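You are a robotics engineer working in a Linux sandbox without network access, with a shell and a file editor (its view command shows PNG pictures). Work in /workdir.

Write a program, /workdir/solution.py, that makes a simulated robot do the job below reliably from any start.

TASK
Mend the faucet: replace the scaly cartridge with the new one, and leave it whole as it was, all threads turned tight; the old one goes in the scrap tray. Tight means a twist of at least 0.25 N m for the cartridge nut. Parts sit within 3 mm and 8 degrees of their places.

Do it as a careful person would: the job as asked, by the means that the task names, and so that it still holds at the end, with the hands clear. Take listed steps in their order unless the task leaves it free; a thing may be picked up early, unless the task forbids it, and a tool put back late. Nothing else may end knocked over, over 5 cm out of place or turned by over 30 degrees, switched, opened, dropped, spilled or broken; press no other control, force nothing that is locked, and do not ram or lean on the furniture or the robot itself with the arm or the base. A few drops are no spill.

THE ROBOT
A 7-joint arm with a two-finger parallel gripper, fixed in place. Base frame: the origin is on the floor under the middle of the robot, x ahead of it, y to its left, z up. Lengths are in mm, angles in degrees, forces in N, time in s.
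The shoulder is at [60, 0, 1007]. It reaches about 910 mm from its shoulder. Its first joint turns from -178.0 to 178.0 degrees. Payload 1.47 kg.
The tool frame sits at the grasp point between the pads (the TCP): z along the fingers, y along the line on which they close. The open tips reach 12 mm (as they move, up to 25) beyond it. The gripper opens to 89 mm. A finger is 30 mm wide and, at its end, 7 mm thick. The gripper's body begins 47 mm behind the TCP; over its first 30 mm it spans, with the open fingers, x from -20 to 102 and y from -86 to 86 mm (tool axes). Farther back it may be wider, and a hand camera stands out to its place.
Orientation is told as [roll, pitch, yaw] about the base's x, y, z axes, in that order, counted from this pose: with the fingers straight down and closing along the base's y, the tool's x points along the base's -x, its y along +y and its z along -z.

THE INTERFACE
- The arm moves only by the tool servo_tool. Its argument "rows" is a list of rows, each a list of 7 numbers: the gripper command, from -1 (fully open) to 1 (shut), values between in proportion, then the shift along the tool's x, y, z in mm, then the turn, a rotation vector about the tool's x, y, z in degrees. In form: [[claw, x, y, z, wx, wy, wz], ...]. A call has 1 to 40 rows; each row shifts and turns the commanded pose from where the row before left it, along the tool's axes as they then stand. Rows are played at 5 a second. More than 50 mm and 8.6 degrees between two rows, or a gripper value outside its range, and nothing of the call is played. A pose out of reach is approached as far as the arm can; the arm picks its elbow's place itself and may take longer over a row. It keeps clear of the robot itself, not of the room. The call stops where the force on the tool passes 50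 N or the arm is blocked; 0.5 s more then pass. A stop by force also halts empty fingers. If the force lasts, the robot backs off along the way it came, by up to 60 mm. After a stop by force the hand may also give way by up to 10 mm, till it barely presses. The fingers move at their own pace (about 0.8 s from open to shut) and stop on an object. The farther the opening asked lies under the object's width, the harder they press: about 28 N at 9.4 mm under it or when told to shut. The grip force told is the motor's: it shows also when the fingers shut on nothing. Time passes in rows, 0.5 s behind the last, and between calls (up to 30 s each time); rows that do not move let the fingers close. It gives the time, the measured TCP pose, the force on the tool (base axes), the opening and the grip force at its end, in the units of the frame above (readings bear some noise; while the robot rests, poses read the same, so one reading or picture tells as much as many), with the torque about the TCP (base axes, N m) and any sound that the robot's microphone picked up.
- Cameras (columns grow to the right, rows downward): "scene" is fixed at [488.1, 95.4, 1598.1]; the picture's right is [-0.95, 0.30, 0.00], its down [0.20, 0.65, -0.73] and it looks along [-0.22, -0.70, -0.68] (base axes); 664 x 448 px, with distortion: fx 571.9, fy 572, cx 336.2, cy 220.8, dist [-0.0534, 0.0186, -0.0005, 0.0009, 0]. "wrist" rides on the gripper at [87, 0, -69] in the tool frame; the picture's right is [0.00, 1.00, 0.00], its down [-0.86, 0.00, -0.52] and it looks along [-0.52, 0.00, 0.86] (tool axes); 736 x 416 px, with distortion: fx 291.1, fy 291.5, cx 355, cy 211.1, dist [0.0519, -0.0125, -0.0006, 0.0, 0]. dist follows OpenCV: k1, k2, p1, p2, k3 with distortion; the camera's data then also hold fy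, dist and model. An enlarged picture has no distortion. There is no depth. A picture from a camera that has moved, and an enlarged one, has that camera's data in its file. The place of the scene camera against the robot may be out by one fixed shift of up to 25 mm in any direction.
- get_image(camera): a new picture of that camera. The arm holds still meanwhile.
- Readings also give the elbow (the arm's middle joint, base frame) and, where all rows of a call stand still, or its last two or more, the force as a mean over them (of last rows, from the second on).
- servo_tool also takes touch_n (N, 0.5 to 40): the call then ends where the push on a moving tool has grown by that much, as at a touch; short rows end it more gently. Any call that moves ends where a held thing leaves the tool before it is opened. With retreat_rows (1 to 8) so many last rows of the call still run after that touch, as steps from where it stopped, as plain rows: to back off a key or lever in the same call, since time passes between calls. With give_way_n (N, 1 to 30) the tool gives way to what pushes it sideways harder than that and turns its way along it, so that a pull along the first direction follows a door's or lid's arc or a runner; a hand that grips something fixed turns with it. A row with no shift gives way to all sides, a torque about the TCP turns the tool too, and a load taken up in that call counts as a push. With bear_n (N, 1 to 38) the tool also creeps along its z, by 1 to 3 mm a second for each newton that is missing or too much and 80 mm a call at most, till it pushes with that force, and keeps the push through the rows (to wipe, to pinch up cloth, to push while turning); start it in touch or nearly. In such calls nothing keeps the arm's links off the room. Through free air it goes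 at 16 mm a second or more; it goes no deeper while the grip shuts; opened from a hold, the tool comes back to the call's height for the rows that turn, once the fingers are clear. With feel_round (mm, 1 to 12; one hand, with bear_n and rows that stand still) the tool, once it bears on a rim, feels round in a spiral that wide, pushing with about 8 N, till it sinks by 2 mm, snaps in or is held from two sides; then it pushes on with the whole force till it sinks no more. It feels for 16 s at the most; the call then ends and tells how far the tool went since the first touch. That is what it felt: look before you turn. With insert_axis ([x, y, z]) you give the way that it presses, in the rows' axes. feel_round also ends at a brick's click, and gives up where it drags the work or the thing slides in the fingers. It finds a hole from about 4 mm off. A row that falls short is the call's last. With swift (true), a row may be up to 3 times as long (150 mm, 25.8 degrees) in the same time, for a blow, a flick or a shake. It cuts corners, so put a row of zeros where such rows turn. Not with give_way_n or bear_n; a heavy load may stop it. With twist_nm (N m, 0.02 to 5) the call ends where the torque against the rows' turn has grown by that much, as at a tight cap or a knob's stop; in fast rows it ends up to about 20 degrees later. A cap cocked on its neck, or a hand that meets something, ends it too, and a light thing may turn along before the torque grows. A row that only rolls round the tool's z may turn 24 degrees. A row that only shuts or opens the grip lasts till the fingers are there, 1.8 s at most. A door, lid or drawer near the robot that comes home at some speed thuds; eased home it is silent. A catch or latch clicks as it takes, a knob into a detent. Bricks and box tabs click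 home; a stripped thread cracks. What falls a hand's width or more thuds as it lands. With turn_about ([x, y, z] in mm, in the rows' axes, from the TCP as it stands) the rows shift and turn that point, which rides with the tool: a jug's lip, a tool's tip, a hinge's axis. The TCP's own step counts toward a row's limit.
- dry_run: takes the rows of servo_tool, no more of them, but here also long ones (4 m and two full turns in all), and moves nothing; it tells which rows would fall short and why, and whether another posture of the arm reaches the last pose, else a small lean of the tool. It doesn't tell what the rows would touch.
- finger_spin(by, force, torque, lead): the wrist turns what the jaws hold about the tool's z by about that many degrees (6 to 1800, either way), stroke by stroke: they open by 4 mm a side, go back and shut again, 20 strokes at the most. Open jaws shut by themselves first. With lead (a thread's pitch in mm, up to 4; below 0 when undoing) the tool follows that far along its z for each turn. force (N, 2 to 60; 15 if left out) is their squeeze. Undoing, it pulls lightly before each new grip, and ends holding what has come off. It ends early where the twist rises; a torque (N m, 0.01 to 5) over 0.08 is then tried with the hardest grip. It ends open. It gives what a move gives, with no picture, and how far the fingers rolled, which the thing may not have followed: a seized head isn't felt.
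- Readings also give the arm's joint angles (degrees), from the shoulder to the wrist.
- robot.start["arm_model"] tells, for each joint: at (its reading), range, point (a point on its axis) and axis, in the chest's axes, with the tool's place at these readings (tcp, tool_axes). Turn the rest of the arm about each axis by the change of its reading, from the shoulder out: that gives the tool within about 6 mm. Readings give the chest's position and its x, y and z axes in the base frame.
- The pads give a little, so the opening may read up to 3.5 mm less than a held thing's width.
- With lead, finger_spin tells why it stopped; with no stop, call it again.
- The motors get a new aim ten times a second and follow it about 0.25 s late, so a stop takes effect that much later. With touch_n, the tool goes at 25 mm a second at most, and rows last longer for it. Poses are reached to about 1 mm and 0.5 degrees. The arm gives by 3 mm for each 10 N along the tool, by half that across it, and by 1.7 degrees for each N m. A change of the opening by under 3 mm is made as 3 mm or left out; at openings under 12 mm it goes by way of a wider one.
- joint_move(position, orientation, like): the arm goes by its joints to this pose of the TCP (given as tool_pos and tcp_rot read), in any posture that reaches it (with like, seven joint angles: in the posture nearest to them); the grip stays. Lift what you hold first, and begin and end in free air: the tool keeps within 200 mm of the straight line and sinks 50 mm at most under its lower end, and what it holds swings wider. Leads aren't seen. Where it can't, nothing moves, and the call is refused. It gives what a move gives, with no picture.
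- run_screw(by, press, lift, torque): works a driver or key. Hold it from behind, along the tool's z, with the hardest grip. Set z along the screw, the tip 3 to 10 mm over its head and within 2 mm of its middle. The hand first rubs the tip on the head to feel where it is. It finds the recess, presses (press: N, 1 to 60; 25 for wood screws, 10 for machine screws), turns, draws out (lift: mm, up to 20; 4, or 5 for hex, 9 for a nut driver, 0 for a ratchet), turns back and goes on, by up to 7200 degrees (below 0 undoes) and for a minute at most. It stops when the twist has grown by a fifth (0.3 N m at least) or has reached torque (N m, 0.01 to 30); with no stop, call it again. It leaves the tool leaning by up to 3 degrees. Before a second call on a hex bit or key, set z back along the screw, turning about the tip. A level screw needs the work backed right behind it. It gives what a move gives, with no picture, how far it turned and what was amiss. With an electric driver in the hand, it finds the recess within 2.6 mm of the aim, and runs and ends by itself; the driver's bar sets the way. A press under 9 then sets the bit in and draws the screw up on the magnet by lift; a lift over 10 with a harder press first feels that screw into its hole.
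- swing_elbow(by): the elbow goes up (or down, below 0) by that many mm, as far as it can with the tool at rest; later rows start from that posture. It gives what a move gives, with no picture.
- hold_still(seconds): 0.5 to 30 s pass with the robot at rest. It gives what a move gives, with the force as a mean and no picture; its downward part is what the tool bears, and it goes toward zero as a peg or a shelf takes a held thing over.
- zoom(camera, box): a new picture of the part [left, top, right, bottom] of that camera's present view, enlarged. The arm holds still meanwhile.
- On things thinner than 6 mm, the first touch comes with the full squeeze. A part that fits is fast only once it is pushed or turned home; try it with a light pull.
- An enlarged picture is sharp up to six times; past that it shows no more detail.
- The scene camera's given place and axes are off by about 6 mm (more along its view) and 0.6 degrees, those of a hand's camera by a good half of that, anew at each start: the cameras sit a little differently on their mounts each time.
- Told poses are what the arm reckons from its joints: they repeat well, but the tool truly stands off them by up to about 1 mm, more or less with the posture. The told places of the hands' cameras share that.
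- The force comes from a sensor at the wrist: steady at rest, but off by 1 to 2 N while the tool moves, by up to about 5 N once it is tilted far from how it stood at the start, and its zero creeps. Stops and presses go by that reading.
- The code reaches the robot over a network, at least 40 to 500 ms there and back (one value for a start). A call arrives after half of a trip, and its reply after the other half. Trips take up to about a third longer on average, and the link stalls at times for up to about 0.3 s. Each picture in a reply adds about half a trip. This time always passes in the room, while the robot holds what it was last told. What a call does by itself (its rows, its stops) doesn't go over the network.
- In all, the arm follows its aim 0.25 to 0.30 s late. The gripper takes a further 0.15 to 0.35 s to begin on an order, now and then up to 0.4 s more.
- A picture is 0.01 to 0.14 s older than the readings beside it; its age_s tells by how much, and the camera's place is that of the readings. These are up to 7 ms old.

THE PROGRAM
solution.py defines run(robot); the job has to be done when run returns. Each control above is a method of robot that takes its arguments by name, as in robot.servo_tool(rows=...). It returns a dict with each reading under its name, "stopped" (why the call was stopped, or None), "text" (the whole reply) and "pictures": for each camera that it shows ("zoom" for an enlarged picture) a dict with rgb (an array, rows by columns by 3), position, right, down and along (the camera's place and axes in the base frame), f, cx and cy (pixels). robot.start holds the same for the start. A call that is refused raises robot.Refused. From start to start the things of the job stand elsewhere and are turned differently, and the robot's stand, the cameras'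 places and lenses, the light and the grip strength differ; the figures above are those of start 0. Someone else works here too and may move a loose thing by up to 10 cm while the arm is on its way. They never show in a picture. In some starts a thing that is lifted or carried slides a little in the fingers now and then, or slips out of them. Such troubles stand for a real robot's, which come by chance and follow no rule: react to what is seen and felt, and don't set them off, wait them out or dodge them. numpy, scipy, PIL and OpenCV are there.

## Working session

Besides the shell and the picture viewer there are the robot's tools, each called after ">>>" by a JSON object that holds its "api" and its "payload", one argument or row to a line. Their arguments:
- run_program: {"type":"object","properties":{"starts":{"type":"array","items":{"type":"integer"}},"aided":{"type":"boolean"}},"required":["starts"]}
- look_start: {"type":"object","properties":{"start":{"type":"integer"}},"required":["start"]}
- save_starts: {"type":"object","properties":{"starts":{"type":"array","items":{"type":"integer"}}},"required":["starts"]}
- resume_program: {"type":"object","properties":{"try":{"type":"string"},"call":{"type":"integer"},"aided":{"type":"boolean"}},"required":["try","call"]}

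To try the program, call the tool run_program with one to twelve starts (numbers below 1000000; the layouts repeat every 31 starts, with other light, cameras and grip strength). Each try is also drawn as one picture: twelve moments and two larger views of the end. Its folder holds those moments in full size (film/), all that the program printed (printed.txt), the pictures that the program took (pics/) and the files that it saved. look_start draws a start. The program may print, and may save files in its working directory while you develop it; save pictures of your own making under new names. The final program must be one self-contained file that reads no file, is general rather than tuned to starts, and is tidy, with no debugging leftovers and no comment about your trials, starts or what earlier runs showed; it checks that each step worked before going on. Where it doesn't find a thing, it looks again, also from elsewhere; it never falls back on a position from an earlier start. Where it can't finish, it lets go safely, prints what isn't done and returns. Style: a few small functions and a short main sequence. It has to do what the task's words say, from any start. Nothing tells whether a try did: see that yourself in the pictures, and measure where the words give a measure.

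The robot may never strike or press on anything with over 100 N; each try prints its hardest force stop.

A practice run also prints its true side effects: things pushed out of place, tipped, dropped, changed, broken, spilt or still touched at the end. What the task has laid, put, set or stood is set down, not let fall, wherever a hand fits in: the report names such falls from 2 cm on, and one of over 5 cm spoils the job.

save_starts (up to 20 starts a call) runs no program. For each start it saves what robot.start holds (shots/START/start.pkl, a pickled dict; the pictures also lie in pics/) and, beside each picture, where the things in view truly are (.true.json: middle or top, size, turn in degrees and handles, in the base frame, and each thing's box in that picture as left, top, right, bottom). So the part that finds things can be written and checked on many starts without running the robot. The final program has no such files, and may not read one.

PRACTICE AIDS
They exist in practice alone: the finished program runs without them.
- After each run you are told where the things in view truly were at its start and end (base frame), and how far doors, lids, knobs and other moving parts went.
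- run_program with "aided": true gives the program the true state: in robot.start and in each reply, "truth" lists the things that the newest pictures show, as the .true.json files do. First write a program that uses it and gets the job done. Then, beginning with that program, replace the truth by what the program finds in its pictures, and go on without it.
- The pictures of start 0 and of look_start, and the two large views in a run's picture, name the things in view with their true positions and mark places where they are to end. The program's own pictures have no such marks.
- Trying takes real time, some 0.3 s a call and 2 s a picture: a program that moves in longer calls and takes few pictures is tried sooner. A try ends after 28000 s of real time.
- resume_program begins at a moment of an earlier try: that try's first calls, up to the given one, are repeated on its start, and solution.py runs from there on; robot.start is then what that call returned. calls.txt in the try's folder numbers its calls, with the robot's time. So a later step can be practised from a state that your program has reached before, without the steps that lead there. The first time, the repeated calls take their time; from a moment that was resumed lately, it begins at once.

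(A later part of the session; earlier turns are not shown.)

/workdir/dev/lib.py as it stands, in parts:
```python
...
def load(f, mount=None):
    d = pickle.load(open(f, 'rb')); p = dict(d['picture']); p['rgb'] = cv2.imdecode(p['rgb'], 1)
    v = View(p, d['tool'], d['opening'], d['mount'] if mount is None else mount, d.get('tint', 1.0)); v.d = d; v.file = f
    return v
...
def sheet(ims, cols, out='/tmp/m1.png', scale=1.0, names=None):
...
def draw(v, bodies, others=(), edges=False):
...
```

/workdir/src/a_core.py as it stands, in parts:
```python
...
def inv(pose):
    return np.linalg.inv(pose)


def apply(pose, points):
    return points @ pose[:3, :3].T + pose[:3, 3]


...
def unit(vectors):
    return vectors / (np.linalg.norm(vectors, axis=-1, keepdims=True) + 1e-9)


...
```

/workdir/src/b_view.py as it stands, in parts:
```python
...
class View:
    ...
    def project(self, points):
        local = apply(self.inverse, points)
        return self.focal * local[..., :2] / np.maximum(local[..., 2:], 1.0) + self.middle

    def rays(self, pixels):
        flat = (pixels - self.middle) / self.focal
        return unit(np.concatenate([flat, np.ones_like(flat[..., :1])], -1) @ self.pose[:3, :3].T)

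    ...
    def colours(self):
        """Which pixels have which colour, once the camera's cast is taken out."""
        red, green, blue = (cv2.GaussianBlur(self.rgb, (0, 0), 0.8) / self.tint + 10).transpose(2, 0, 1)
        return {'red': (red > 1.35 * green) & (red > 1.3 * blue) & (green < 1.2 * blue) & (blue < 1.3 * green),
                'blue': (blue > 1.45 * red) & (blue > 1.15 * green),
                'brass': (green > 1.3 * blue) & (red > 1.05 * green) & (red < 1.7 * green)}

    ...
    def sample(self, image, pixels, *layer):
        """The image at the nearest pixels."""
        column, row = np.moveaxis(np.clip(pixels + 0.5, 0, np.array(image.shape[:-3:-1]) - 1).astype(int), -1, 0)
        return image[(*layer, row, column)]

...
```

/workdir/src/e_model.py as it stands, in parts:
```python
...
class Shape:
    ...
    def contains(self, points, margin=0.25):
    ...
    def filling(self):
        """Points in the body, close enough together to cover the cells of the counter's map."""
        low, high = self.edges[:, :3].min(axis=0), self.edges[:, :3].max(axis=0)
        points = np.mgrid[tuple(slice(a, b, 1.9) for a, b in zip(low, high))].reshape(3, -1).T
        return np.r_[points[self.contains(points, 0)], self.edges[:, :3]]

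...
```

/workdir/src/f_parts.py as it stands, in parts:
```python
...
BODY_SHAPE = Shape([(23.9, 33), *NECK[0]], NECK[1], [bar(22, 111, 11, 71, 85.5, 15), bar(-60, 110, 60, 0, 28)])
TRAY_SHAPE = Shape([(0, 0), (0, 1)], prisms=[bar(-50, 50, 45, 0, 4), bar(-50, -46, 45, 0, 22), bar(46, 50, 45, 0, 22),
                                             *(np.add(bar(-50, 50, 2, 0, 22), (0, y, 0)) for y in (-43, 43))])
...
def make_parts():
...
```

```bash
cd /workdir && cat src/i_hands.py; cat dev/spy.py dev/drop.py dev/mk.sh dev/lib.py dev/ev.sh dev/lg.sh
```

```text
# ---------------------------------------------------------------- handling the parts

def lean_for(grasp):
    """The tool's lean at which a part that is held like this stands upright."""
    return (np.degrees(np.arctan2(grasp[0, 2], -grasp[2, 2])) + 110) % 360 - 110


def grips(part):
    """Tool poses in which the pads would close on a part, be it upright, upside down or on its side."""
    axis, reach, has_lever = part.pose[:3, 2], finger_reach(part.span), part.period == 360
    for lean in (0, -20, 20, -35, 35):
        if part.lies:
            waist = apply(part.pose, (-4 if has_lever else 19) * UP)
            for yaw, roll in product((0, 180), (0, -25, 25)):
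                yield (shift(*waist) @ turn(roll, 0, heading(axis) + yaw) @ turn(0, lean) @ FINGERS_DOWN
                       @ shift(z=9 - reach))
        else:
            end = shift(z=part.zone[0]) if axis[2] > 0 else shift(z=10.5) @ turn(180, 0, 90 * has_lever)
            for yaw in range(0, 360, 180 if has_lever else part.period or 15):
                yield part.pose @ end @ turn(0, lean, yaw) @ FINGERS_DOWN @ shift(np.clip(lean / 3, -10, 10), 0, -reach)


class Fitter(Bench):
    """The steps of the job."""

    def plan_grip(self, part):
        """The best tool pose to grip a part in, and whether it is good enough."""
        opening = round(part.span + 16)
        hand = hand_points(opening) + (0, 0, finger_reach(part.span) - finger_reach(opening))
        tight, wide = (self.counter.relief(self.bodies(part), margin) for margin in (0, 12))
        plans = []
        for tool in grips(part):
            lift = max(0, self.counter.lift(tight, apply(tool, hand)) + 2)
            tool = raised(tool, lift)
            points, lean = apply(tool, hand), lean_for(inv(tool) @ part.pose)
            faults = (max(0, lift - (np.ptp(part.zone) - 6 if slant(part.pose) < 40 else 5)) + max(0, stretch(tool))
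                      + max(0, abs(swing_of(tool)) - MOST_SWING)
                      + 20 * part.shape.contains(apply(inv(part.pose), points)).any())
            cost = (lift + 0.3 * min(self.counter.lift(wide, points), 40) + 0.6 * abs(lean) + 30 * abs(tool[2, 1])
                    + 3 * abs(lean - np.clip(lean, *LEANS)) + 0.1 * max(0, stretch(raised(tool, 60)))
                    + 0.03 * abs(swing_of(tool) - swing_of(self.arm.tool)) + 0.03 * abs(swing_of(tool)))
            if part is self.handle:
                cost -= 4 * tool[:3, 0] @ part.pose[:3, 0]
            plans.append((100 * faults + cost, faults == 0, tool))
        _, good, tool = min(plans, key=lambda plan: plan[0])
        return tool, good

    def hover(self, part, tool):
        """A tool pose raised till the fingertips are over a part."""
        tips = apply(tool, hand_points(round(part.span + 16)))[:, 2].min()
        return within_reach(raised(tool, max(0, part.corners()[:, 2].max() + 18 - tips)))

    def find(self, part):
        """Takes a close look at a part from where it would be gripped, and searches for it if it has gone."""
        for _ in range(3):
            if part.pose is None:
                self.search(part)
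            self.travel(self.hover(part, self.plan_grip(part)[0]))
            self.arm.grip(part.span + 30)
            if self.on_faucet(part):
                self.track_faucet(self.arm.look())
            view = self.arm.look(part.middle, 25 + 0.35 * part.shape.height)
            if self.on_faucet(part):
                self.measure_faucet(view, part)
            if self.measure(part, view):
                return
            self.search(part)
        raise Trouble(f'{part.name} could not be made out from close by')

    def reach_for(self, part, above=0.0):
        """Puts the open fingers around a part that has just been found."""
        tool, good = self.plan_grip(part)
        if not good:
            raise Trouble(f'there is no room to grip {part.name}')
        tool, hover = raised(tool, above), self.hover(part, tool)
        self.arm.grip(part.span + 16)
        if np.linalg.norm(hover - self.arm.tool) > 10 or abs(swing_of(hover) - swing_of(self.arm.tool)) > 20:
            self.travel(hover)
        self.go(hover, raised(tool, hover[2, 3] - tool[2, 3]))
        if self.go(tool, step=5, touch_n=8) and self.arm.tool[2, 3] > tool[2, 3] + 3:
            raise Trouble(f'the fingers met something on the way to {part.name}')

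    def take(self, part):
        """Grips a part, unscrews it if need be, and lifts it clear."""
        self.reach_for(part)
        self.arm.grip(0)
        if not -6 < self.arm.opening - part.span < 7:
            raise Trouble(f'the fingers missed {part.name}')
        self.grasp = inv(self.arm.tool) @ part.pose
        if part is self.nut and self.is_seated(part):
            self.unscrew()
        self.held = part
        relief = self.counter.relief(self.bodies(), 3)
        way = self.faucet.pose[:3, 2] if not self.on_faucet(part) else part.pose[:3, 2]
        lift = self.counter.lift(relief, part.corners(self.arm.tool @ self.grasp))
        if self.on_faucet(part):
            lift = self.faucet_top() - part.corners(self.arm.tool @ self.grasp)[:, 2].min()
        self.go(within_reach(shift(*way * (max(lift, 0) + 10)) @ self.arm.tool), step=15)

    def height_of(self, part):
        return part.pose[2, 3] - self.faucet.pose[2, 3]

    def faucet_top(self):
        return max(thing.corners()[:, 2].max() for thing in (self.faucet, *self.mounted()))

    def unscrew(self):
        stop = self.arm.spin(by=-1500, lead=-1.5)
        if 'come off' not in stop:
            raise Trouble(f'the cartridge nut did not come off ({stop})')
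        self.arm.grip(0)

    def check_grasp(self):
        """Measures how the held part sits in the fingers, as it may have slid; gives the view."""
        part = self.held
        view = self.arm.look(part.middle - 8 * UP, 30 + 0.25 * part.shape.height)
        if self.measure(part, view):
            self.grasp = inv(self.arm.tool) @ part.pose
        return view

    def lower(self, tool):
        """Comes down to a pose till the load rests; tells how far above the pose that was."""
        self.go(raised(tool, -5), step=3, touch_n=4)
        return self.arm.tool[2, 3] - tool[2, 3]

    def let_go(self):
        """Opens the fingers and draws them up clear of whatever was between them."""
        part, self.held = self.held, None
        self.arm.grip(min(89, max(self.arm.opening, 25) + 14))
        back = self.arm.tool @ shift(z=-35 if part is None or slant(part.pose) > 10 else 0)
        self.go(within_reach(back), within_reach(back) if part is None else self.hover(part, back), step=10)

    def standing(self, point, swing):
        """The tool pose that sets the held part down at a point, as upright as the hand can bring it."""
        tool = tool_at(point, swing, np.clip(lean_for(self.grasp), *LEANS))
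        pose = tool @ self.grasp
        offset = point - apply(pose, self.held.shape.middle)
        lowest = min(self.held.corners(pose)[:, 2].min(), apply(tool, self.load_points())[:, 2].min())
        return shift(*offset[:2], point[2] - lowest) @ tool

    def free_spot(self):
        """The tool pose for setting the held part down with room around it, away from the edge and near at hand."""
        counter, load = self.counter, self.load_points()
        room, wide = counter.room(counter.relief(self.bodies())), counter.relief(self.bodies(), 20)

        def crowding(points):
            cells = counter.cells(points)
            return 150 * np.exp(-room[cells] / 20) + 150 * np.exp(-counter.edge[cells] / 45)

        spots = counter.points[::5, ::5].reshape(-1, 3)
        far = np.maximum(0, np.hypot(*(spots - SHOULDER)[:, :2].T) - 665)
        costs = 3 * far + 0.08 * (np.linalg.norm(spots - place(self.faucet.pose), axis=1)
                                  + np.linalg.norm((spots - self.held.middle)[:, :2], axis=1))
        plans = []
        for k, swing in product(np.argsort(costs + 2 * crowding(spots))[:25], range(-120, 121, 30)):
            tool = self.standing(spots[k], swing)
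            faults = (max(0, counter.lift(wide, apply(tool, load))) + max(0, stretch(raised(tool, 20)))
                      + max(0, abs(swing) - 135 + 1.3 * min(lean_for(self.grasp), LEANS[1])))
            cost = crowding(self.held.corners(tool @ self.grasp)).max() + 0.05 * abs(swing - swing_of(self.arm.tool))
            plans.append((costs[k] + cost + 10 * faults, tool))
        return min(plans, key=lambda plan: plan[0])[1]

    def set_aside(self):
        """Sets the held part down on a free spot of the counter, upright if possible."""
        self.check_grasp()
        tool = self.free_spot()
        self.travel(raised(tool, 22))
        self.check_grasp()
        tool = self.standing(self.held.middle * (1, 1, 0) + self.counter.level * UP, swing_of(tool))
        self.go(raised(tool, 10), step=10)
        self.lower(tool)
        self.let_go()

    def discard(self):
        """Sets the held part down in the tray."""
        self.check_grasp()
        for _ in range(3):
            spot, relief = place(self.tray.pose) + 4 * UP, self.counter.relief(self.bodies(self.tray), 15)
            tool = min((within_reach(raised(self.standing(spot, swing), 40)) for swing in range(-120, 121, 30)),
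                       key=lambda tool: max(0, self.counter.lift(relief, apply(tool, self.load_points())) + 40)
                       + 0.05 * abs(swing_of(tool) - swing_of(self.arm.tool)))
            foot = apply(tool @ self.grasp, self.held.shape.middle / 2)
            tool = within_reach(shift(*(spot - foot)[:2]) @ tool)
            self.travel(tool)
            if not self.see_tray(self.arm.look()):
                self.set_aside()
                return self.find_tray()
            if np.linalg.norm(place(self.tray.pose)[:2] - spot[:2]) < 14:
                break
        self.lower(raised(tool, spot[2] - self.held.corners(tool @ self.grasp)[:, 2].min() - 5))
        self.let_go()

    def seating(self, part):
        """The tool pose that holds a part on its seat, with the wrist turned as little as may be."""
        seat = raised(self.seat(part), THREAD_START - part.seat if part is self.nut else 0)
        if part is self.handle:
            return seat @ turn(yaw=self.handle_turn) @ inv(self.grasp)
        relief, load = self.counter.relief([self.faucet.body], 10), hand_points(0)
        tools = [seat @ turn(yaw=heading((inv(seat) @ part.pose)[:3, 0]) + yaw) @ inv(self.grasp) for yaw in range(0, 360, 15)]
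        return min(tools, key=lambda tool: abs(swing_of(tool) - swing_of(self.arm.tool))
                   + 5 * max(0, abs(swing_of(tool)) - 100) + 20 * max(0, stretch(raised(tool, 60))))

    def mount(self):
        """Brings the held part onto its seat, or sets it aside if it sits too crooked in the fingers for that."""
        part = self.held
        self.check_grasp()
        for attempt in range(4):
            tool = self.seating(part)
            clear = self.faucet_top() + 8 - (tool @ self.grasp)[2, 3]
            relief = self.counter.relief([thing.body for thing in (self.faucet, *self.mounted())])
            short = max(0, self.counter.lift(relief, apply(tool, hand_points(round(part.width + 6)))) + 1.5)
            if abs(lean_for(self.grasp)) > 25 or short > 16 or stretch(raised(tool, clear)) > 8:
                break
            if attempt == 0:
                self.travel(raised(tool, clear))
                self.track_faucet(self.arm.look())
            else:
                self.go(raised(tool, clear), step=10)
            self.measure_faucet(self.check_grasp(), part)
            error = place(inv(self.seat(part)) @ part.pose)
            if np.hypot(*error[:2]) > 3 or slant(part.pose) > 4:
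                continue
            tool = self.seating(part)
            self.go(raised(tool, clear - 3), step=5)
            if self.lower(raised(tool, short + 5 if short > 3 else 0)) > 4:
                self.arm.feel_round()
            if self.arm.tool[2, 3] < tool[2, 3] + short + 4:
                self.let_go()
                part.pose = tool @ self.grasp
                return
            self.go(raised(self.arm.tool, tool[2, 3] + clear - self.arm.tool[2, 3]), step=10)
        self.set_aside()

    # ------------------------------------------------------------ steps with their checks

    def is_off(self, part):
        return not self.on_faucet(part)

    def in_tray(self, part):
        x, y, z = apply(inv(self.tray.pose), part.middle)
        return abs(x) < 42 and abs(y) < 38 and z < 55

    def is_seated(self, part):
        offset = inv(self.seat(part)) @ part.pose
        highest = THREAD_START - part.seat + 2.5 if part is self.nut else 2.5
        turned = abs(wrap(heading(offset[:3, 0]) - self.handle_turn)) if part is self.handle else 0
        return np.hypot(*offset[:2, 3]) < 2.5 and -3 < offset[2, 3] < highest and slant(offset) < 5 and turned < 4

    def transfer(self, part, deliver, done):
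        """Takes a part and delivers it, again and again till it is seen to be where it belongs."""
        trouble = 'it does not stay in its place'
        for _ in range(10):
            try:
                self.find(part)
                if done(part):
                    return
                self.take(part)
                deliver()
            except Trouble as reason:
                trouble = reason
                self.recover()
        raise Trouble(f'{part.name}: {trouble}')

    def recover(self):
        """Frees the hand after a step that failed."""
        for step in (self.set_aside if self.held else self.let_go, self.let_go):
            try:
                return step()
            except Trouble:
                pass

    def tighten(self):
        """Screws the nut down till it takes well over the twist that counts as tight."""
        for _ in range(5):
            self.transfer(self.nut, self.mount, self.is_seated)
            self.reach_for(self.nut, 1)
            self.arm.grip(0)
            tight = 'torque asked for' in self.arm.spin(by=900, lead=1.5, torque=0.4)
            self.nut.pose = raised(self.nut.pose, self.nut.seat - self.height_of(self.nut))
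            self.let_go()
            self.find(self.nut)
            if tight and self.height_of(self.nut) < self.nut.seat + 1.5:
                return
        raise Trouble('the cartridge nut is not tight')

    def press_ring(self):
        """Pushes the cover ring home with the fingertips, till it snaps in."""
        for force in (24, 30, 36):
            self.transfer(self.ring, self.mount, self.is_seated)
            top = self.ring.corners()[:, 2].max()
            tool = tool_at(self.ring.middle * (1, 1, 0) + (top + finger_reach(31)) * UP, swing_of(self.arm.tool))
            self.go(raised(tool, 18))
            self.arm.grip(31)
            self.go(raised(tool, 4), step=10)
            self.go(raised(tool, -32), step=1.5, touch_n=force)
            snapped = 'snap' in self.arm.reply['text']
            self.go(raised(tool, 40), step=15)
            if snapped:
                return
        raise Trouble('the cover ring did not snap in')


def run(robot):
    fitter = Fitter(Arm(robot))
    handle, ring, nut, old, new = fitter.parts
    steps = [('find the faucet, the new cartridge and the tray', fitter.set_up),
             ('take off the handle', lambda: fitter.transfer(handle, fitter.set_aside, fitter.is_off)),
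             ('take off the cover ring', lambda: fitter.transfer(ring, fitter.set_aside, fitter.is_off)),
             ('unscrew the cartridge nut', lambda: fitter.transfer(nut, fitter.set_aside, fitter.is_off)),
             ('put the old cartridge in the tray', lambda: fitter.transfer(old, fitter.discard, fitter.in_tray)),
             ('put in the new cartridge', lambda: fitter.transfer(new, fitter.mount, fitter.is_seated)),
             ('screw the nut tight', fitter.tighten),
             ('snap the cover ring on', fitter.press_ring),
             ('put the handle on', lambda: fitter.transfer(handle, fitter.mount, fitter.is_seated)),
             ('see that the old cartridge is still in the tray', lambda: fitter.transfer(old, fitter.discard, fitter.in_tray))]
    for k, (_, step) in enumerate(steps):
        try:
            step()
        except Trouble as reason:
            print(f'Stopped, as {reason}. Not done:', '; '.join(name for name, _ in steps[k:]))
            break
    else:
        print('The faucet is mended and the old cartridge is in the scrap tray.')
    fitter.arm.move(within_reach(raised(fitter.arm.tool, 70)))


# ======================= development only =======================
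import pickle as _pickle
TRUTH = {}
class Spy:
    """Wraps the robot: keeps the truth and counts calls."""
    def __init__(s, robot):
        s._r = robot; s.start = robot.start; s.Refused = robot.Refused; s.n = 0; s.clock = 0
        s._truth(robot.start)
    def _truth(s, rep):
        s.fresh = {t['name']: t for t in rep.get('truth', [])}
        TRUTH.update(s.fresh)
    def __getattr__(s, name):
        f = getattr(s._r, name)
        def g(**kw):
            s.n += 1
            rep = f(**kw); s.clock = rep.get('clock', s.clock)
            if 'truth' in rep: s._truth(rep)
            if rep.get('pictures'): s.picture = list(rep['pictures'].values())[-1]
            return rep
        return g
_look = Arm.look
def _spy_look(s, point=None, radius=None):
    v = _look(s, point, radius)
    v.n = s.robot.n
    d = dict(s.robot.picture); d['rgb'] = cv2.imencode('.png', d['rgb'])[1]
    _pickle.dump(dict(picture=d, tool=s.tool, opening=s.opening, mount=s.mount, tint=s.tint, truth=s.robot.fresh, tag=getattr(s, 'tag', ''), point=point), open(f'v{s.robot.n:03d}.pkl', 'wb'))
    return v
Arm.look = _spy_look
np.set_printoptions(precision=2, suppress=True, linewidth=200)
def tw(T): return np.r_[place(T), Rotation.from_matrix(T[:3, :3]).as_rotvec(degrees=True)]
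NAMES = {'the handle': 'faucet handle', 'the cover ring': 'cover ring', 'the cartridge nut': 'cartridge nut', 'the old cartridge': 'scaly cartridge', 'the new cartridge': 'new cartridge'}
LOG = open('log.txt', 'w'); BRIEF = []
def log(*a, brief=False):
    line = ' '.join(str(x) for x in a); LOG.write(line + '\n'); LOG.flush()
    if brief: BRIEF.append(line)
def uvz(b, p):
    return np.round(apply(inv(b.faucet.pose), np.asarray(p, float)), 1)
def describe(b, part):
    if part.pose is None: return 'none'
    s = f'{uvz(b, part.middle)} slant {slant(part.pose):.1f} yaw {heading(part.pose[:3, 0]):.0f}'
    t = b.arm.robot.fresh.get(NAMES.get(part.name))
    if t:
        c = apply(part.pose, np.array([32.5, 0, 14.5])) if part is b.handle else part.middle
        s += f' | err {np.round(c - t["centre"], 1)} true slant {t.get("tilt")}'
    return s
def wrapm(cls, name, before=None, after=None):
    f = getattr(cls, name)
    def g(s, *a, **k):
        arm = getattr(s, 'arm', s); r = arm.robot
        if before: log(f'[{r.n} t{r.clock:.0f}]', name, before(s, *a, **k))
        try: out = f(s, *a, **k)
        except Trouble as e:
            if not getattr(e, 'told', 0): e.told = 1; log(f'[{r.n} t{r.clock:.0f}] TROUBLE in {name}: {e}', brief=True)
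            raise
        if after:
            x = after(s, out, *a, **k)
            if x: log(f'[{r.n} t{r.clock:.0f}]   {name} ->', x)
        return out
    setattr(cls, name, g)
FITS = []
_settle, _refine = settle, refine
def settle(*a):
    r = _settle(*a); FITS.append(r[0]); return r
def refine(*a, **k):
    r = _refine(*a, **k); refine.last = r; return r
def _meas(s, out, part, view):
    x = f'{part.name} v{view.n} {out} first {FITS0():.2f} best {max(FITS):.2f} n{len(FITS)} {"HELD lean %.1f " % lean_for(inv(s.arm.tool) @ part.pose) if part is s.held else ""}{describe(s, part)}'
    return x
def FITS0(): return FITS[0]
_measure = Bench.measure
def _m(s, part, view):
    FITS.clear(); state = dict(parts={p.name: p.pose for p in (*s.parts, s.faucet, s.tray)}, held=s.held and s.held.name, part=part.name)
    out = _measure(s, part, view)
    _pickle.dump({**state, 'out': out, 'pose': part.pose, 'fits': list(FITS)}, open(f'm{view.n:03d}.pkl', 'wb'))
    return out
Bench.measure = _m
wrapm(Bench, 'measure', None, _meas)
wrapm(Bench, 'measure_faucet', None, lambda s, o, *a: f'{refine.last[1]:.2f} {place(s.faucet.pose)} {heading(s.faucet.pose[:3,0]):.1f}')
wrapm(Bench, 'track_faucet', None, lambda s, o, v: f'{o} {place(s.faucet.pose)} {heading(s.faucet.pose[:3,0]):.1f}')
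wrapm(Bench, 'search', lambda s, p: p.name)
wrapm(Bench, 'see_tray', None, lambda s, o, v: f'{uvz(s, place(s.tray.pose))} true {TRUTH.get("mixer scrap", {}).get("top")} {place(s.tray.pose)}' if o else 'no')
def _setup(s, o):
    _pickle.dump(vars(s.counter), open('counter.pkl', 'wb'))
    return f'mount {tw(s.arm.mount)} faucet {place(s.faucet.pose)} turn {s.handle_turn:.1f}'
wrapm(Bench, 'set_up', None, _setup)
def _go(s, o, *p, **k):
    e = tw(inv(p[-1]) @ s.arm.tool); r = s.arm.reply
    return f'{len(p)} {uvz(s, place(s.arm.tool))} sw {swing_of(s.arm.tool):.0f} err {np.round(e, 1)} F {r["ft_force"]} w {s.arm.opening} {"TOUCH" if o else ""} {r.get("heard") or ""}'
wrapm(Bench, 'go', None, _go)
for _n in ('take', 'find', 'reach_for'): wrapm(Fitter, _n, lambda s, p, *a: p.name)
for _n in ('set_aside', 'discard', 'mount', 'recover', 'tighten', 'press_ring', 'let_go'): wrapm(Fitter, _n, lambda s, *a: '')
wrapm(Fitter, 'transfer', lambda s, p, *a: '=========== ' + p.name)
wrapm(Arm, 'feel_round', None, lambda s, o: ' | '.join(l for l in s.reply['text'].split('\n') if l.startswith(('the tool went', 'stopped', 'tool_pos'))))
wrapm(Arm, 'spin', None, lambda s, o, **k: f'{o} {s.reply["tool_pos"]} {s.reply.get("heard") or ""}')
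_run = run
def run(robot):
    spy = Spy(robot)
    try: _run(spy)
    finally:
        print(len(BRIEF), 'troubles')


# ======================= development only: lets loads fall, to practise recovery =======================
DROP = dict(chance=0.3, left=3, rng=None, armed=None)
_take = Fitter.take
def _take2(s, part):
    if DROP['rng'] is None: DROP['rng'] = np.random.default_rng(int(abs(s.arm.robot.start['pictures']['scene']['f']) * 1000) + SEED)
    _take(s, part)
    DROP['armed'] = DROP['left'] > 0 and DROP['rng'].random() < DROP['chance']
Fitter.take = _take2
_go1 = Bench.go
def _go2(s, *poses, **k):
    if DROP['armed'] and s.held and len(poses) > 4:
        DROP['armed'] = False; DROP['left'] -= 1
        n = int(DROP['rng'].integers(1, len(poses) + 1))
        s.arm.move(*poses[:n]); s.held.pose = s.arm.tool @ s.grasp
        log(f'[{s.arm.robot.n} t{s.arm.robot.clock:.0f}] DROP {s.held.name} at {uvz(s, s.held.middle)}')
        s.arm.grip(s.arm.opening + 12); s.arm.wait(0.5); s.arm.grip(0)
        return _go1(s, s.arm.tool)
    return _go1(s, *poses, **k)
Bench.go = _go2
SEED = 1
cd /workdir; cat src/*.py dev/spy.py "$@" > solution.py; (cd /tmp; python -c "import runpy; runpy.run_path('/workdir/solution.py')")
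import sys, glob, pickle, os
_src = ''.join(open(f).read() for f in sorted(glob.glob('/workdir/src/*.py')))
exec(compile(_src, 'src', 'exec'))
np.set_printoptions(precision=2, suppress=True, linewidth=200)
def tw(T): return np.r_[place(T), Rotation.from_matrix(T[:3, :3]).as_rotvec(degrees=True)]
def load(f, mount=None):
    d = pickle.load(open(f, 'rb')); p = dict(d['picture']); p['rgb'] = cv2.imdecode(p['rgb'], 1)
    v = View(p, d['tool'], d['opening'], d['mount'] if mount is None else mount, d.get('tint', 1.0)); v.d = d; v.file = f
    return v
def views_of(run): return sorted(glob.glob(f'/workdir/runs/{run}/v*.pkl'))
def sheet(ims, cols, out='/tmp/m1.png', scale=1.0, names=None):
    t = []
    for k, i in enumerate(ims):
        i = cv2.resize(np.ascontiguousarray(i[..., ::-1]), None, fx=scale, fy=scale, interpolation=cv2.INTER_AREA)
        if names: cv2.putText(i, str(names[k]), (4, 14), 0, 0.45, (0, 255, 255), 1)
        t.append(i)
    h = max(i.shape[0] for i in t); w = max(i.shape[1] for i in t)
    t = [np.pad(i, ((0, h - i.shape[0]), (0, w - i.shape[1]), (0, 0))) for i in t]
    while len(t) % cols: t.append(t[0] * 0)
    cv2.imwrite(out, np.vstack([np.hstack(t[k:k + cols]) for k in range(0, len(t), cols)]))
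def draw(v, bodies, others=(), edges=False):
    im = v.rgb.copy()
    if edges: im[v.gaps.min(0) == 0] = (255, 0, 255)
    if bodies:
        p, t = visible_edges(bodies, v, others); uv = v.project(p); ok = v.sample(v.unhidden, uv)
        _, off, gap, px = edge_offsets(v, p, t)
        for q, o, g in zip(uv, ok, gap):
            cv2.circle(im, tuple(np.round(np.clip(q, -999, 1999)).astype(int).tolist()), 1, (0, 0, 255) if not o else (0, 255, 0) if g < 1.5 * max(px, 0.3) else (255, 0, 0), -1)
    return im
# events of runs: drops, troubles, searches, and measures that needed a scan or found a crooked part
for r in "$@"; do echo "== $r"; awk '/DROP|TROUBLE|search|feel_round/ {print; next} /measure ->/ { if ($0 !~ / n1 / || $0 !~ /true slant [0-5]$/) print }' /workdir/runs/$r/log.txt | sed 's/ \+/ /g; s/\[ /[/g; s/ \]/]/g; s/measure -> the //; s/tool_pos.*since the first touch://; s/| stopped in row 2//; s/; the commanded.*//; s/: it sank and.*//; s/ t[0-9]*\]/]/; s/TROUBLE in/!!/' | cut -c1-150 | awk '{k=$0; sub(/^[^ ]* /,"",k); if (k ~ /^!!/ && c[k]++ >1) next; print}'; done
# usage: lg.sh run from to  (compact log)
awk -v a=$2 -v b=$3 '{n=substr($1,2)+0; if(n>=a&&n<=b) print}' /workdir/runs/$1/log.txt | grep -v "^\S* \S* \(reach_for\|let_go\|find \|recover\)" | sed 's/ \+/ /g; s/\[ /[/g; s/ \]/]/g' | if [ -z "$4" ]; then grep -v "go ->.*[0-9] *$"; else cat; fi | cut -c1-190
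```

```bash
cd /workdir && cat dev/colstat.py; ls runs | tail -20; ls dev; du -sh runs; df -h /workdir | tail -1
```

```text
exec(open('/workdir/dev/lib.py').read())
import collections
NAMES = {'the handle': 'faucet handle', 'the cover ring': 'cover ring', 'the cartridge nut': 'cartridge nut', 'the old cartridge': 'scaly cartridge', 'the new cartridge': 'new cartridge'}
P={p.name:p for p in make_parts()}; SH={**{k:p.shape for k,p in P.items()},'the faucet':BODY_SHAPE,'the scrap tray':TRAY_SHAPE}
acc=collections.defaultdict(list)
for f in sorted(sum((glob.glob(f'/workdir/runs/{g}/m*.pkl') for g in sys.argv[1:]),[])):
    m=pickle.load(open(f,'rb'))
    if not m['out']: continue
    v=load(f.replace('/m','/v')); t=v.d['truth'].get(NAMES[m['part']])
    if not t: continue
    p=P[m['part']]; c=apply(m['pose'],np.array([32.5,0,14.5]) if 'handle' in p.name else p.shape.middle)
    good=np.abs(c-t['centre']).max()<7
    pts=apply(m['pose'],p.shape.filling[::len(p.shape.filling)//300+1]); rays=unit(v.eye-pts); sight=pts[:,None]+rays[:,None]*np.geomspace(0.9,100,36)[:,None]
    seen=v.sample(v.unhidden,v.project(pts))
    for k,pose in m['parts'].items():
        if k!=p.name and pose is not None: seen&=~SH[k].contains(apply(inv(pose),sight)).any(1)
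    if seen.sum()<5: print('hidden',f); continue
    r,g,b=(v.sample(np.moveaxis(cv2.GaussianBlur(v.rgb,(0,0),.8)/v.tint+10,2,0),v.project(pts[seen])[None],np.arange(3)[:,None]))
    acc[(p.name,good)].append([max(m['fits']),((g>1.3*b)&(r>1.05*g)&(r<1.7*g)).mean(),((g>1.6*b)&(r>1.05*g)&(r<1.7*g)).mean(),((b>1.45*r)&(b>1.15*g)).mean()])
for k in sorted(acc):
    a=np.array(acc[k]); print(k,len(a),'min',a.min(0),'5%',np.percentile(a,5,axis=0),'95%',np.percentile(a,95,axis=0),'max',a.max(0))
021_start13
021_start2
022_start2
023_start2
024_start11
024_start13
024_start2
024_start20
024_start3
024_start5
024_start7
024_start8
025_start0
025_start1
025_start13
025_start14
025_start4
025_start6
025_start8
025_start9
a1.py
base.py
bias.py
colstat.py
drop.py
e1.py
e10.py
e11.py
e2.py
e3.py
e4.py
e5.py
e6.py
e7.py
e8.py
e9.py
ev.sh
fitshape.py
fitslab.py
fitslab2.py
lg.sh
lib.py
mk.sh
mont.py
spy.py
t1.py
t2.py
troub.py
1.7G	runs
/dev/vda        252G  3.2G   79G   4% /
```

```bash
cd /workdir && time python dev/colstat.py '025_*' 2>&1 | tail -40
```

```text
('the cartridge nut', np.False_) 21 min [0.5 0.  0.  0. ] 5% [0.51 0.   0.   0.  ] 95% [0.73 0.   0.   0.73] max [0.74 0.04 0.   0.74]
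('the cartridge nut', np.True_) 94 min [0.64 0.29 0.22 0.  ] 5% [0.74 0.5  0.4  0.  ] 95% [0.93 0.99 0.96 0.  ] max [0.95 1.   0.97 0.  ]
('the cover ring', np.True_) 60 min [0.73 0.   0.   0.  ] 5% [0.8 0.  0.  0. ] 95% [0.91 0.03 0.01 0.  ] max [0.92 0.04 0.02 0.  ]
('the handle', np.True_) 68 min [0.63 0.   0.   0.  ] 5% [0.69 0.   0.   0.  ] 95% [0.86 0.   0.   0.03] max [0.87 0.   0.   0.04]
('the new cartridge', np.True_) 40 min [0.76 0.   0.   0.03] 5% [0.77 0.06 0.06 0.04] 95% [0.85 0.13 0.12 0.4 ] max [0.89 0.14 0.13 0.8 ]
('the old cartridge', np.False_) 2 min [0.63 0.49 0.22 0.  ] 5% [0.63 0.49 0.22 0.  ] 95% [0.63 0.53 0.22 0.  ] max [0.63 0.53 0.22 0.  ]
('the old cartridge', np.True_) 34 min [0.6  0.13 0.07 0.  ] 5% [0.63 0.19 0.08 0.  ] 95% [0.77 0.74 0.13 0.  ] max [0.8  0.82 0.15 0.  ]
real	0m6.311s
user	0m6.499s
sys	0m0.168s
```

```bash
cd /workdir && cat > dev/colstat2.py <<'EOF'
exec(open('/workdir/dev/lib.py').read())
import collections
NAMES = {'the handle': 'faucet handle', 'the cover ring': 'cover ring', 'the cartridge nut': 'cartridge nut', 'the old cartridge': 'scaly cartridge', 'the new cartridge': 'new cartridge'}
P={p.name:p for p in make_parts()}; SH={**{k:p.shape for k,p in P.items()},'the faucet':BODY_SHAPE,'the scrap tray':TRAY_SHAPE}
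acc=collections.defaultdict(list)
for f in sorted(sum((glob.glob(f'/workdir/runs/{g}/m*.pkl') for g in sys.argv[1:]),[])):
    m=pickle.load(open(f,'rb'))
    if not m['out']: continue
    v=load(f.replace('/m','/v')); t=v.d['truth'].get(NAMES[m['part']])
    if not t: continue
    p=P[m['part']]; c=apply(m['pose'],np.array([32.5,0,14.5]) if 'handle' in p.name else p.shape.middle)
    good=np.abs(c-t['centre']).max()<7
    row=[]
    for colour in ('brass','blue'):
        pts=apply(m['pose'],p.colours.get(colour,p.shape.filling[::len(p.shape.filling)//300+1])); rays=unit(v.eye-pts); sight=pts[:,None]+rays[:,None]*np.geomspace(0.9,100,36)[:,None]
        seen=v.sample(v.unhidden,v.project(pts))
        for k,pose in m['parts'].items():
            if k!=p.name and pose is not None: seen&=~SH[k].contains(apply(inv(pose),sight)).any(1)
        if seen.sum()<3: row+=[np.nan]*(2 if colour=='brass' else 1); continue
        r,g,b=(v.sample(np.moveaxis(cv2.GaussianBlur(v.rgb,(0,0),.8)/v.tint+10,2,0),v.project(pts[seen])[None],np.arange(3)[:,None]))
        row+=[((g>1.3*b)&(r>1.05*g)&(r<1.7*g)).mean(),((g>1.5*b)&(r>1.05*g)&(r<1.7*g)).mean()] if colour=='brass' else [((b>1.45*r)&(b>1.15*g)).mean()]
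    acc[(p.name,bool(good))].append([max(m['fits']),*row])
    if good and ((p.name=='the new cartridge' and row[2]<.3) or ('brass' in p.colours and row[1]<.3)): print(f, p.name, np.array(row), m['held'])
    if not good and 'nut' not in p.name: print('bad',f,p.name,c-t['centre'])
for k in sorted(acc):
    a=np.array(acc[k]); print(k,len(a),'min',np.nanmin(a,0),'5%',np.nanpercentile(a,5,axis=0),'95%',np.nanpercentile(a,95,axis=0),'max',np.nanmax(a,0))
EOF
python dev/colstat2.py '025_*' '024_*' 2>&1 | tail -50
```

```text
/workdir/runs/024_start11/m134.pkl the new cartridge [1.   1.   0.25] None
/workdir/runs/024_start11/m137.pkl the new cartridge [1. 1. 0.] None
/workdir/runs/024_start2/m127.pkl the new cartridge [0.75 0.75 0.  ] None
/workdir/runs/024_start20/m122.pkl the new cartridge [1.   1.   0.29] the new cartridge
/workdir/runs/024_start20/m132.pkl the new cartridge [1. 1. 0.] None
/workdir/runs/024_start20/m148.pkl the new cartridge [1. 1. 0.] None
/workdir/runs/024_start3/m133.pkl the new cartridge [0.75 0.75 0.  ] None
/workdir/runs/024_start5/m128.pkl the new cartridge [1. 1. 0.] None
bad /workdir/runs/024_start7/m135.pkl the new cartridge [ 1.98 -0.42  9.39]
/workdir/runs/024_start7/m138.pkl the new cartridge [1. 1. 0.] None
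bad /workdir/runs/024_start8/m175.pkl the new cartridge [-0.14  0.04 10.08]
/workdir/runs/024_start8/m178.pkl the new cartridge [1.   1.   0.25] None
/workdir/runs/024_start8/m183.pkl the new cartridge [1. 1. 0.] None
/workdir/runs/024_start8/m188.pkl the new cartridge [0.88 0.88 0.  ] None
/workdir/runs/024_start8/m193.pkl the new cartridge [0.88 0.88 0.  ] None
/workdir/runs/024_start8/m198.pkl the new cartridge [0.88 0.75 0.  ] None
/workdir/runs/024_start8/m203.pkl the new cartridge [1. 1. 0.] None
/workdir/runs/024_start8/m208.pkl the new cartridge [1.   1.   0.25] None
/workdir/runs/025_start0/m133.pkl the new cartridge [1. 1. 0.] None
/workdir/runs/025_start1/m134.pkl the new cartridge [0.75 0.75 0.  ] None
bad /workdir/runs/025_start13/m116.pkl the old cartridge [-1.69 -0.36 10.9 ]
/workdir/runs/025_start13/m155.pkl the new cartridge [1. 1. 0.] None
bad /workdir/runs/025_start14/m140.pkl the old cartridge [ 0.85 -1.89  8.92]
/workdir/runs/025_start14/m178.pkl the new cartridge [1.  1.  0.2] None
/workdir/runs/025_start4/m133.pkl the new cartridge [0.75 0.75 0.  ] None
/workdir/runs/025_start6/m133.pkl the new cartridge [1.  1.  0.2] None
/workdir/runs/025_start6/m174.pkl the cartridge nut [0.4 0.2 0. ] None
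/workdir/runs/025_start8/m135.pkl the new cartridge [0.88 0.88 0.  ] None
/workdir/runs/025_start9/m161.pkl the new cartridge [1. 1. 0.] None
('the cartridge nut', False) 21 min [0.5 0.  0.  0. ] 5% [0.51 0.   0.   0.  ] 95% [0.73 0.   0.   0.73] max [0.74 0.   0.   0.74]
('the cartridge nut', True) 161 min [0.64 0.33 0.2  0.  ] 5% [0.76 0.5  0.5  0.  ] 95% [0.93 1.   1.   0.  ] max [0.95 1.   1.   0.  ]
('the cover ring', True) 116 min [0.73 0.   0.   0.  ] 5% [0.79 0.   0.   0.  ] 95% [0.91 0.03 0.02 0.  ] max [0.92 0.06 0.02 0.  ]
('the handle', True) 124 min [0.63 0.   0.   0.  ] 5% [0.71 0.   0.   0.  ] 95% [0.86 0.   0.   0.03] max [0.87 0.   0.   0.04]
('the new cartridge', False) 2 min [0.55 1.   1.   0.2 ] 5% [0.55 1.   1.   0.21] 95% [0.58 1.   1.   0.37] max [0.59 1.   1.   0.38]
('the new cartridge', True) 88 min [0.53 0.62 0.62 0.  ] 5% [0.59 0.75 0.75 0.  ] 95% [0.83 1.   1.   0.62] max [0.89 1.   1.   1.  ]
('the old cartridge', False) 2 min [0.63 1.   1.   0.  ] 5% [0.63 1.   1.   0.  ] 95% [0.63 1.   1.   0.  ] max [0.63 1.   1.   0.  ]
('the old cartridge', True) 65 min [0.54 0.75 0.75 0.  ] 5% [0.57 0.78 0.78 0.  ] 95% [0.76 1.   1.   0.  ] max [0.8 1.  1.  0. ]
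```

```bash
cd /workdir && sh dev/lg.sh 025_start13 108 125; sh dev/lg.sh 025_start14 132 148; cat > /tmp/a.py <<'EOF'
exec(open('/workdir/dev/lib.py').read())
P={p.name:p for p in make_parts()}
ims=[]
for f in ['025_start13/m116','025_start14/m140','025_start0/m133','025_start6/m174']:
    f=f'/workdir/runs/{f}.pkl'; m=pickle.load(open(f,'rb')); v=load(f.replace('/m','/v'))
    ims.append(draw(v,[(P[m['part']].shape,m['pose'])]))
sheet(ims,2,scale=0.8)
EOF
python /tmp/a.py
```

```text
[110 t290] track_faucet -> True [362.66 -462.58 819.94] 44.5
[111 t290] measure_faucet -> 0.50 [362.8 -462.91 819.91] 44.5
[111 t290] measure -> the old cartridge v111 False first 0.11 best 0.36 n15 [-0.6 0.7 180.7] slant 0.1 yaw 45 | err [-3.1 0.1 50.6] true slant 0
[111 t290] search the old cartridge
[114 t297] track_faucet -> True [362.8 -462.91 819.94] 44.5
[115 t297] measure -> the old cartridge v115 False first 0.22 best 0.29 n29 [171.9 36.1 37.1] slant 6.6 yaw 7 | err [95.2 146.2 -92.9] true slant 0
[116 t297] measure -> the old cartridge v116 True first 0.63 best 0.63 n1 [0. -0.7 141.] slant 1.6 yaw 45 | err [-1.7 -0.4 10.9] true slant 0
[119 t306] track_faucet -> True [362.8 -462.91 819.94] 44.5
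[120 t306] measure_faucet -> 0.58 [362.67 -462.74 819.85] 44.5
[120 t306] measure -> the old cartridge v120 True first 0.30 best 0.62 n15 [0.2 -0.4 130.] slant 0.3 yaw 44 | err [-1.9 0.1 -0.1] true slant 0
[120 t306] take the old cartridge
[134 t472] track_faucet -> True [506.38 -323. 819.42] 48.4
[135 t472] measure_faucet -> 0.54 [506.43 -323.08 819.46] 48.4
[135 t472] measure -> the old cartridge v135 False first 0.10 best 0.41 n15 [0.6 -0.4 180.1] slant 0.4 yaw 49 | err [1.1 -0.9 49.6] true slant 0
[135 t472] search the old cartridge
[138 t478] track_faucet -> True [506.43 -323.08 819.42] 48.2
[139 t478] measure -> the old cartridge v139 False first 0.32 best 0.34 n29 [-113.8 -48.3 39.5] slant 5.4 yaw 0 | err [-39.4 -118.1 -91.1] true slant 0
[140 t478] measure -> the old cartridge v140 True first 0.63 best 0.63 n1 [-0.3 -0.9 139.5] slant 1.5 yaw 48 | err [0.9 -1.9 8.9] true slant 0
[143 t487] track_faucet -> True [505.68 -322.41 819.42] 48.2
[144 t487] measure_faucet -> 0.68 [506.33 -323.07 819.55] 48.2
[144 t487] measure -> the old cartridge v144 True first 0.68 best 0.68 n1 [0.1 -1.4 132.5] slant 0.6 yaw 43 | err [1.4 -1.9 2.] true slant 0
[144 t487] take the old cartridge
```

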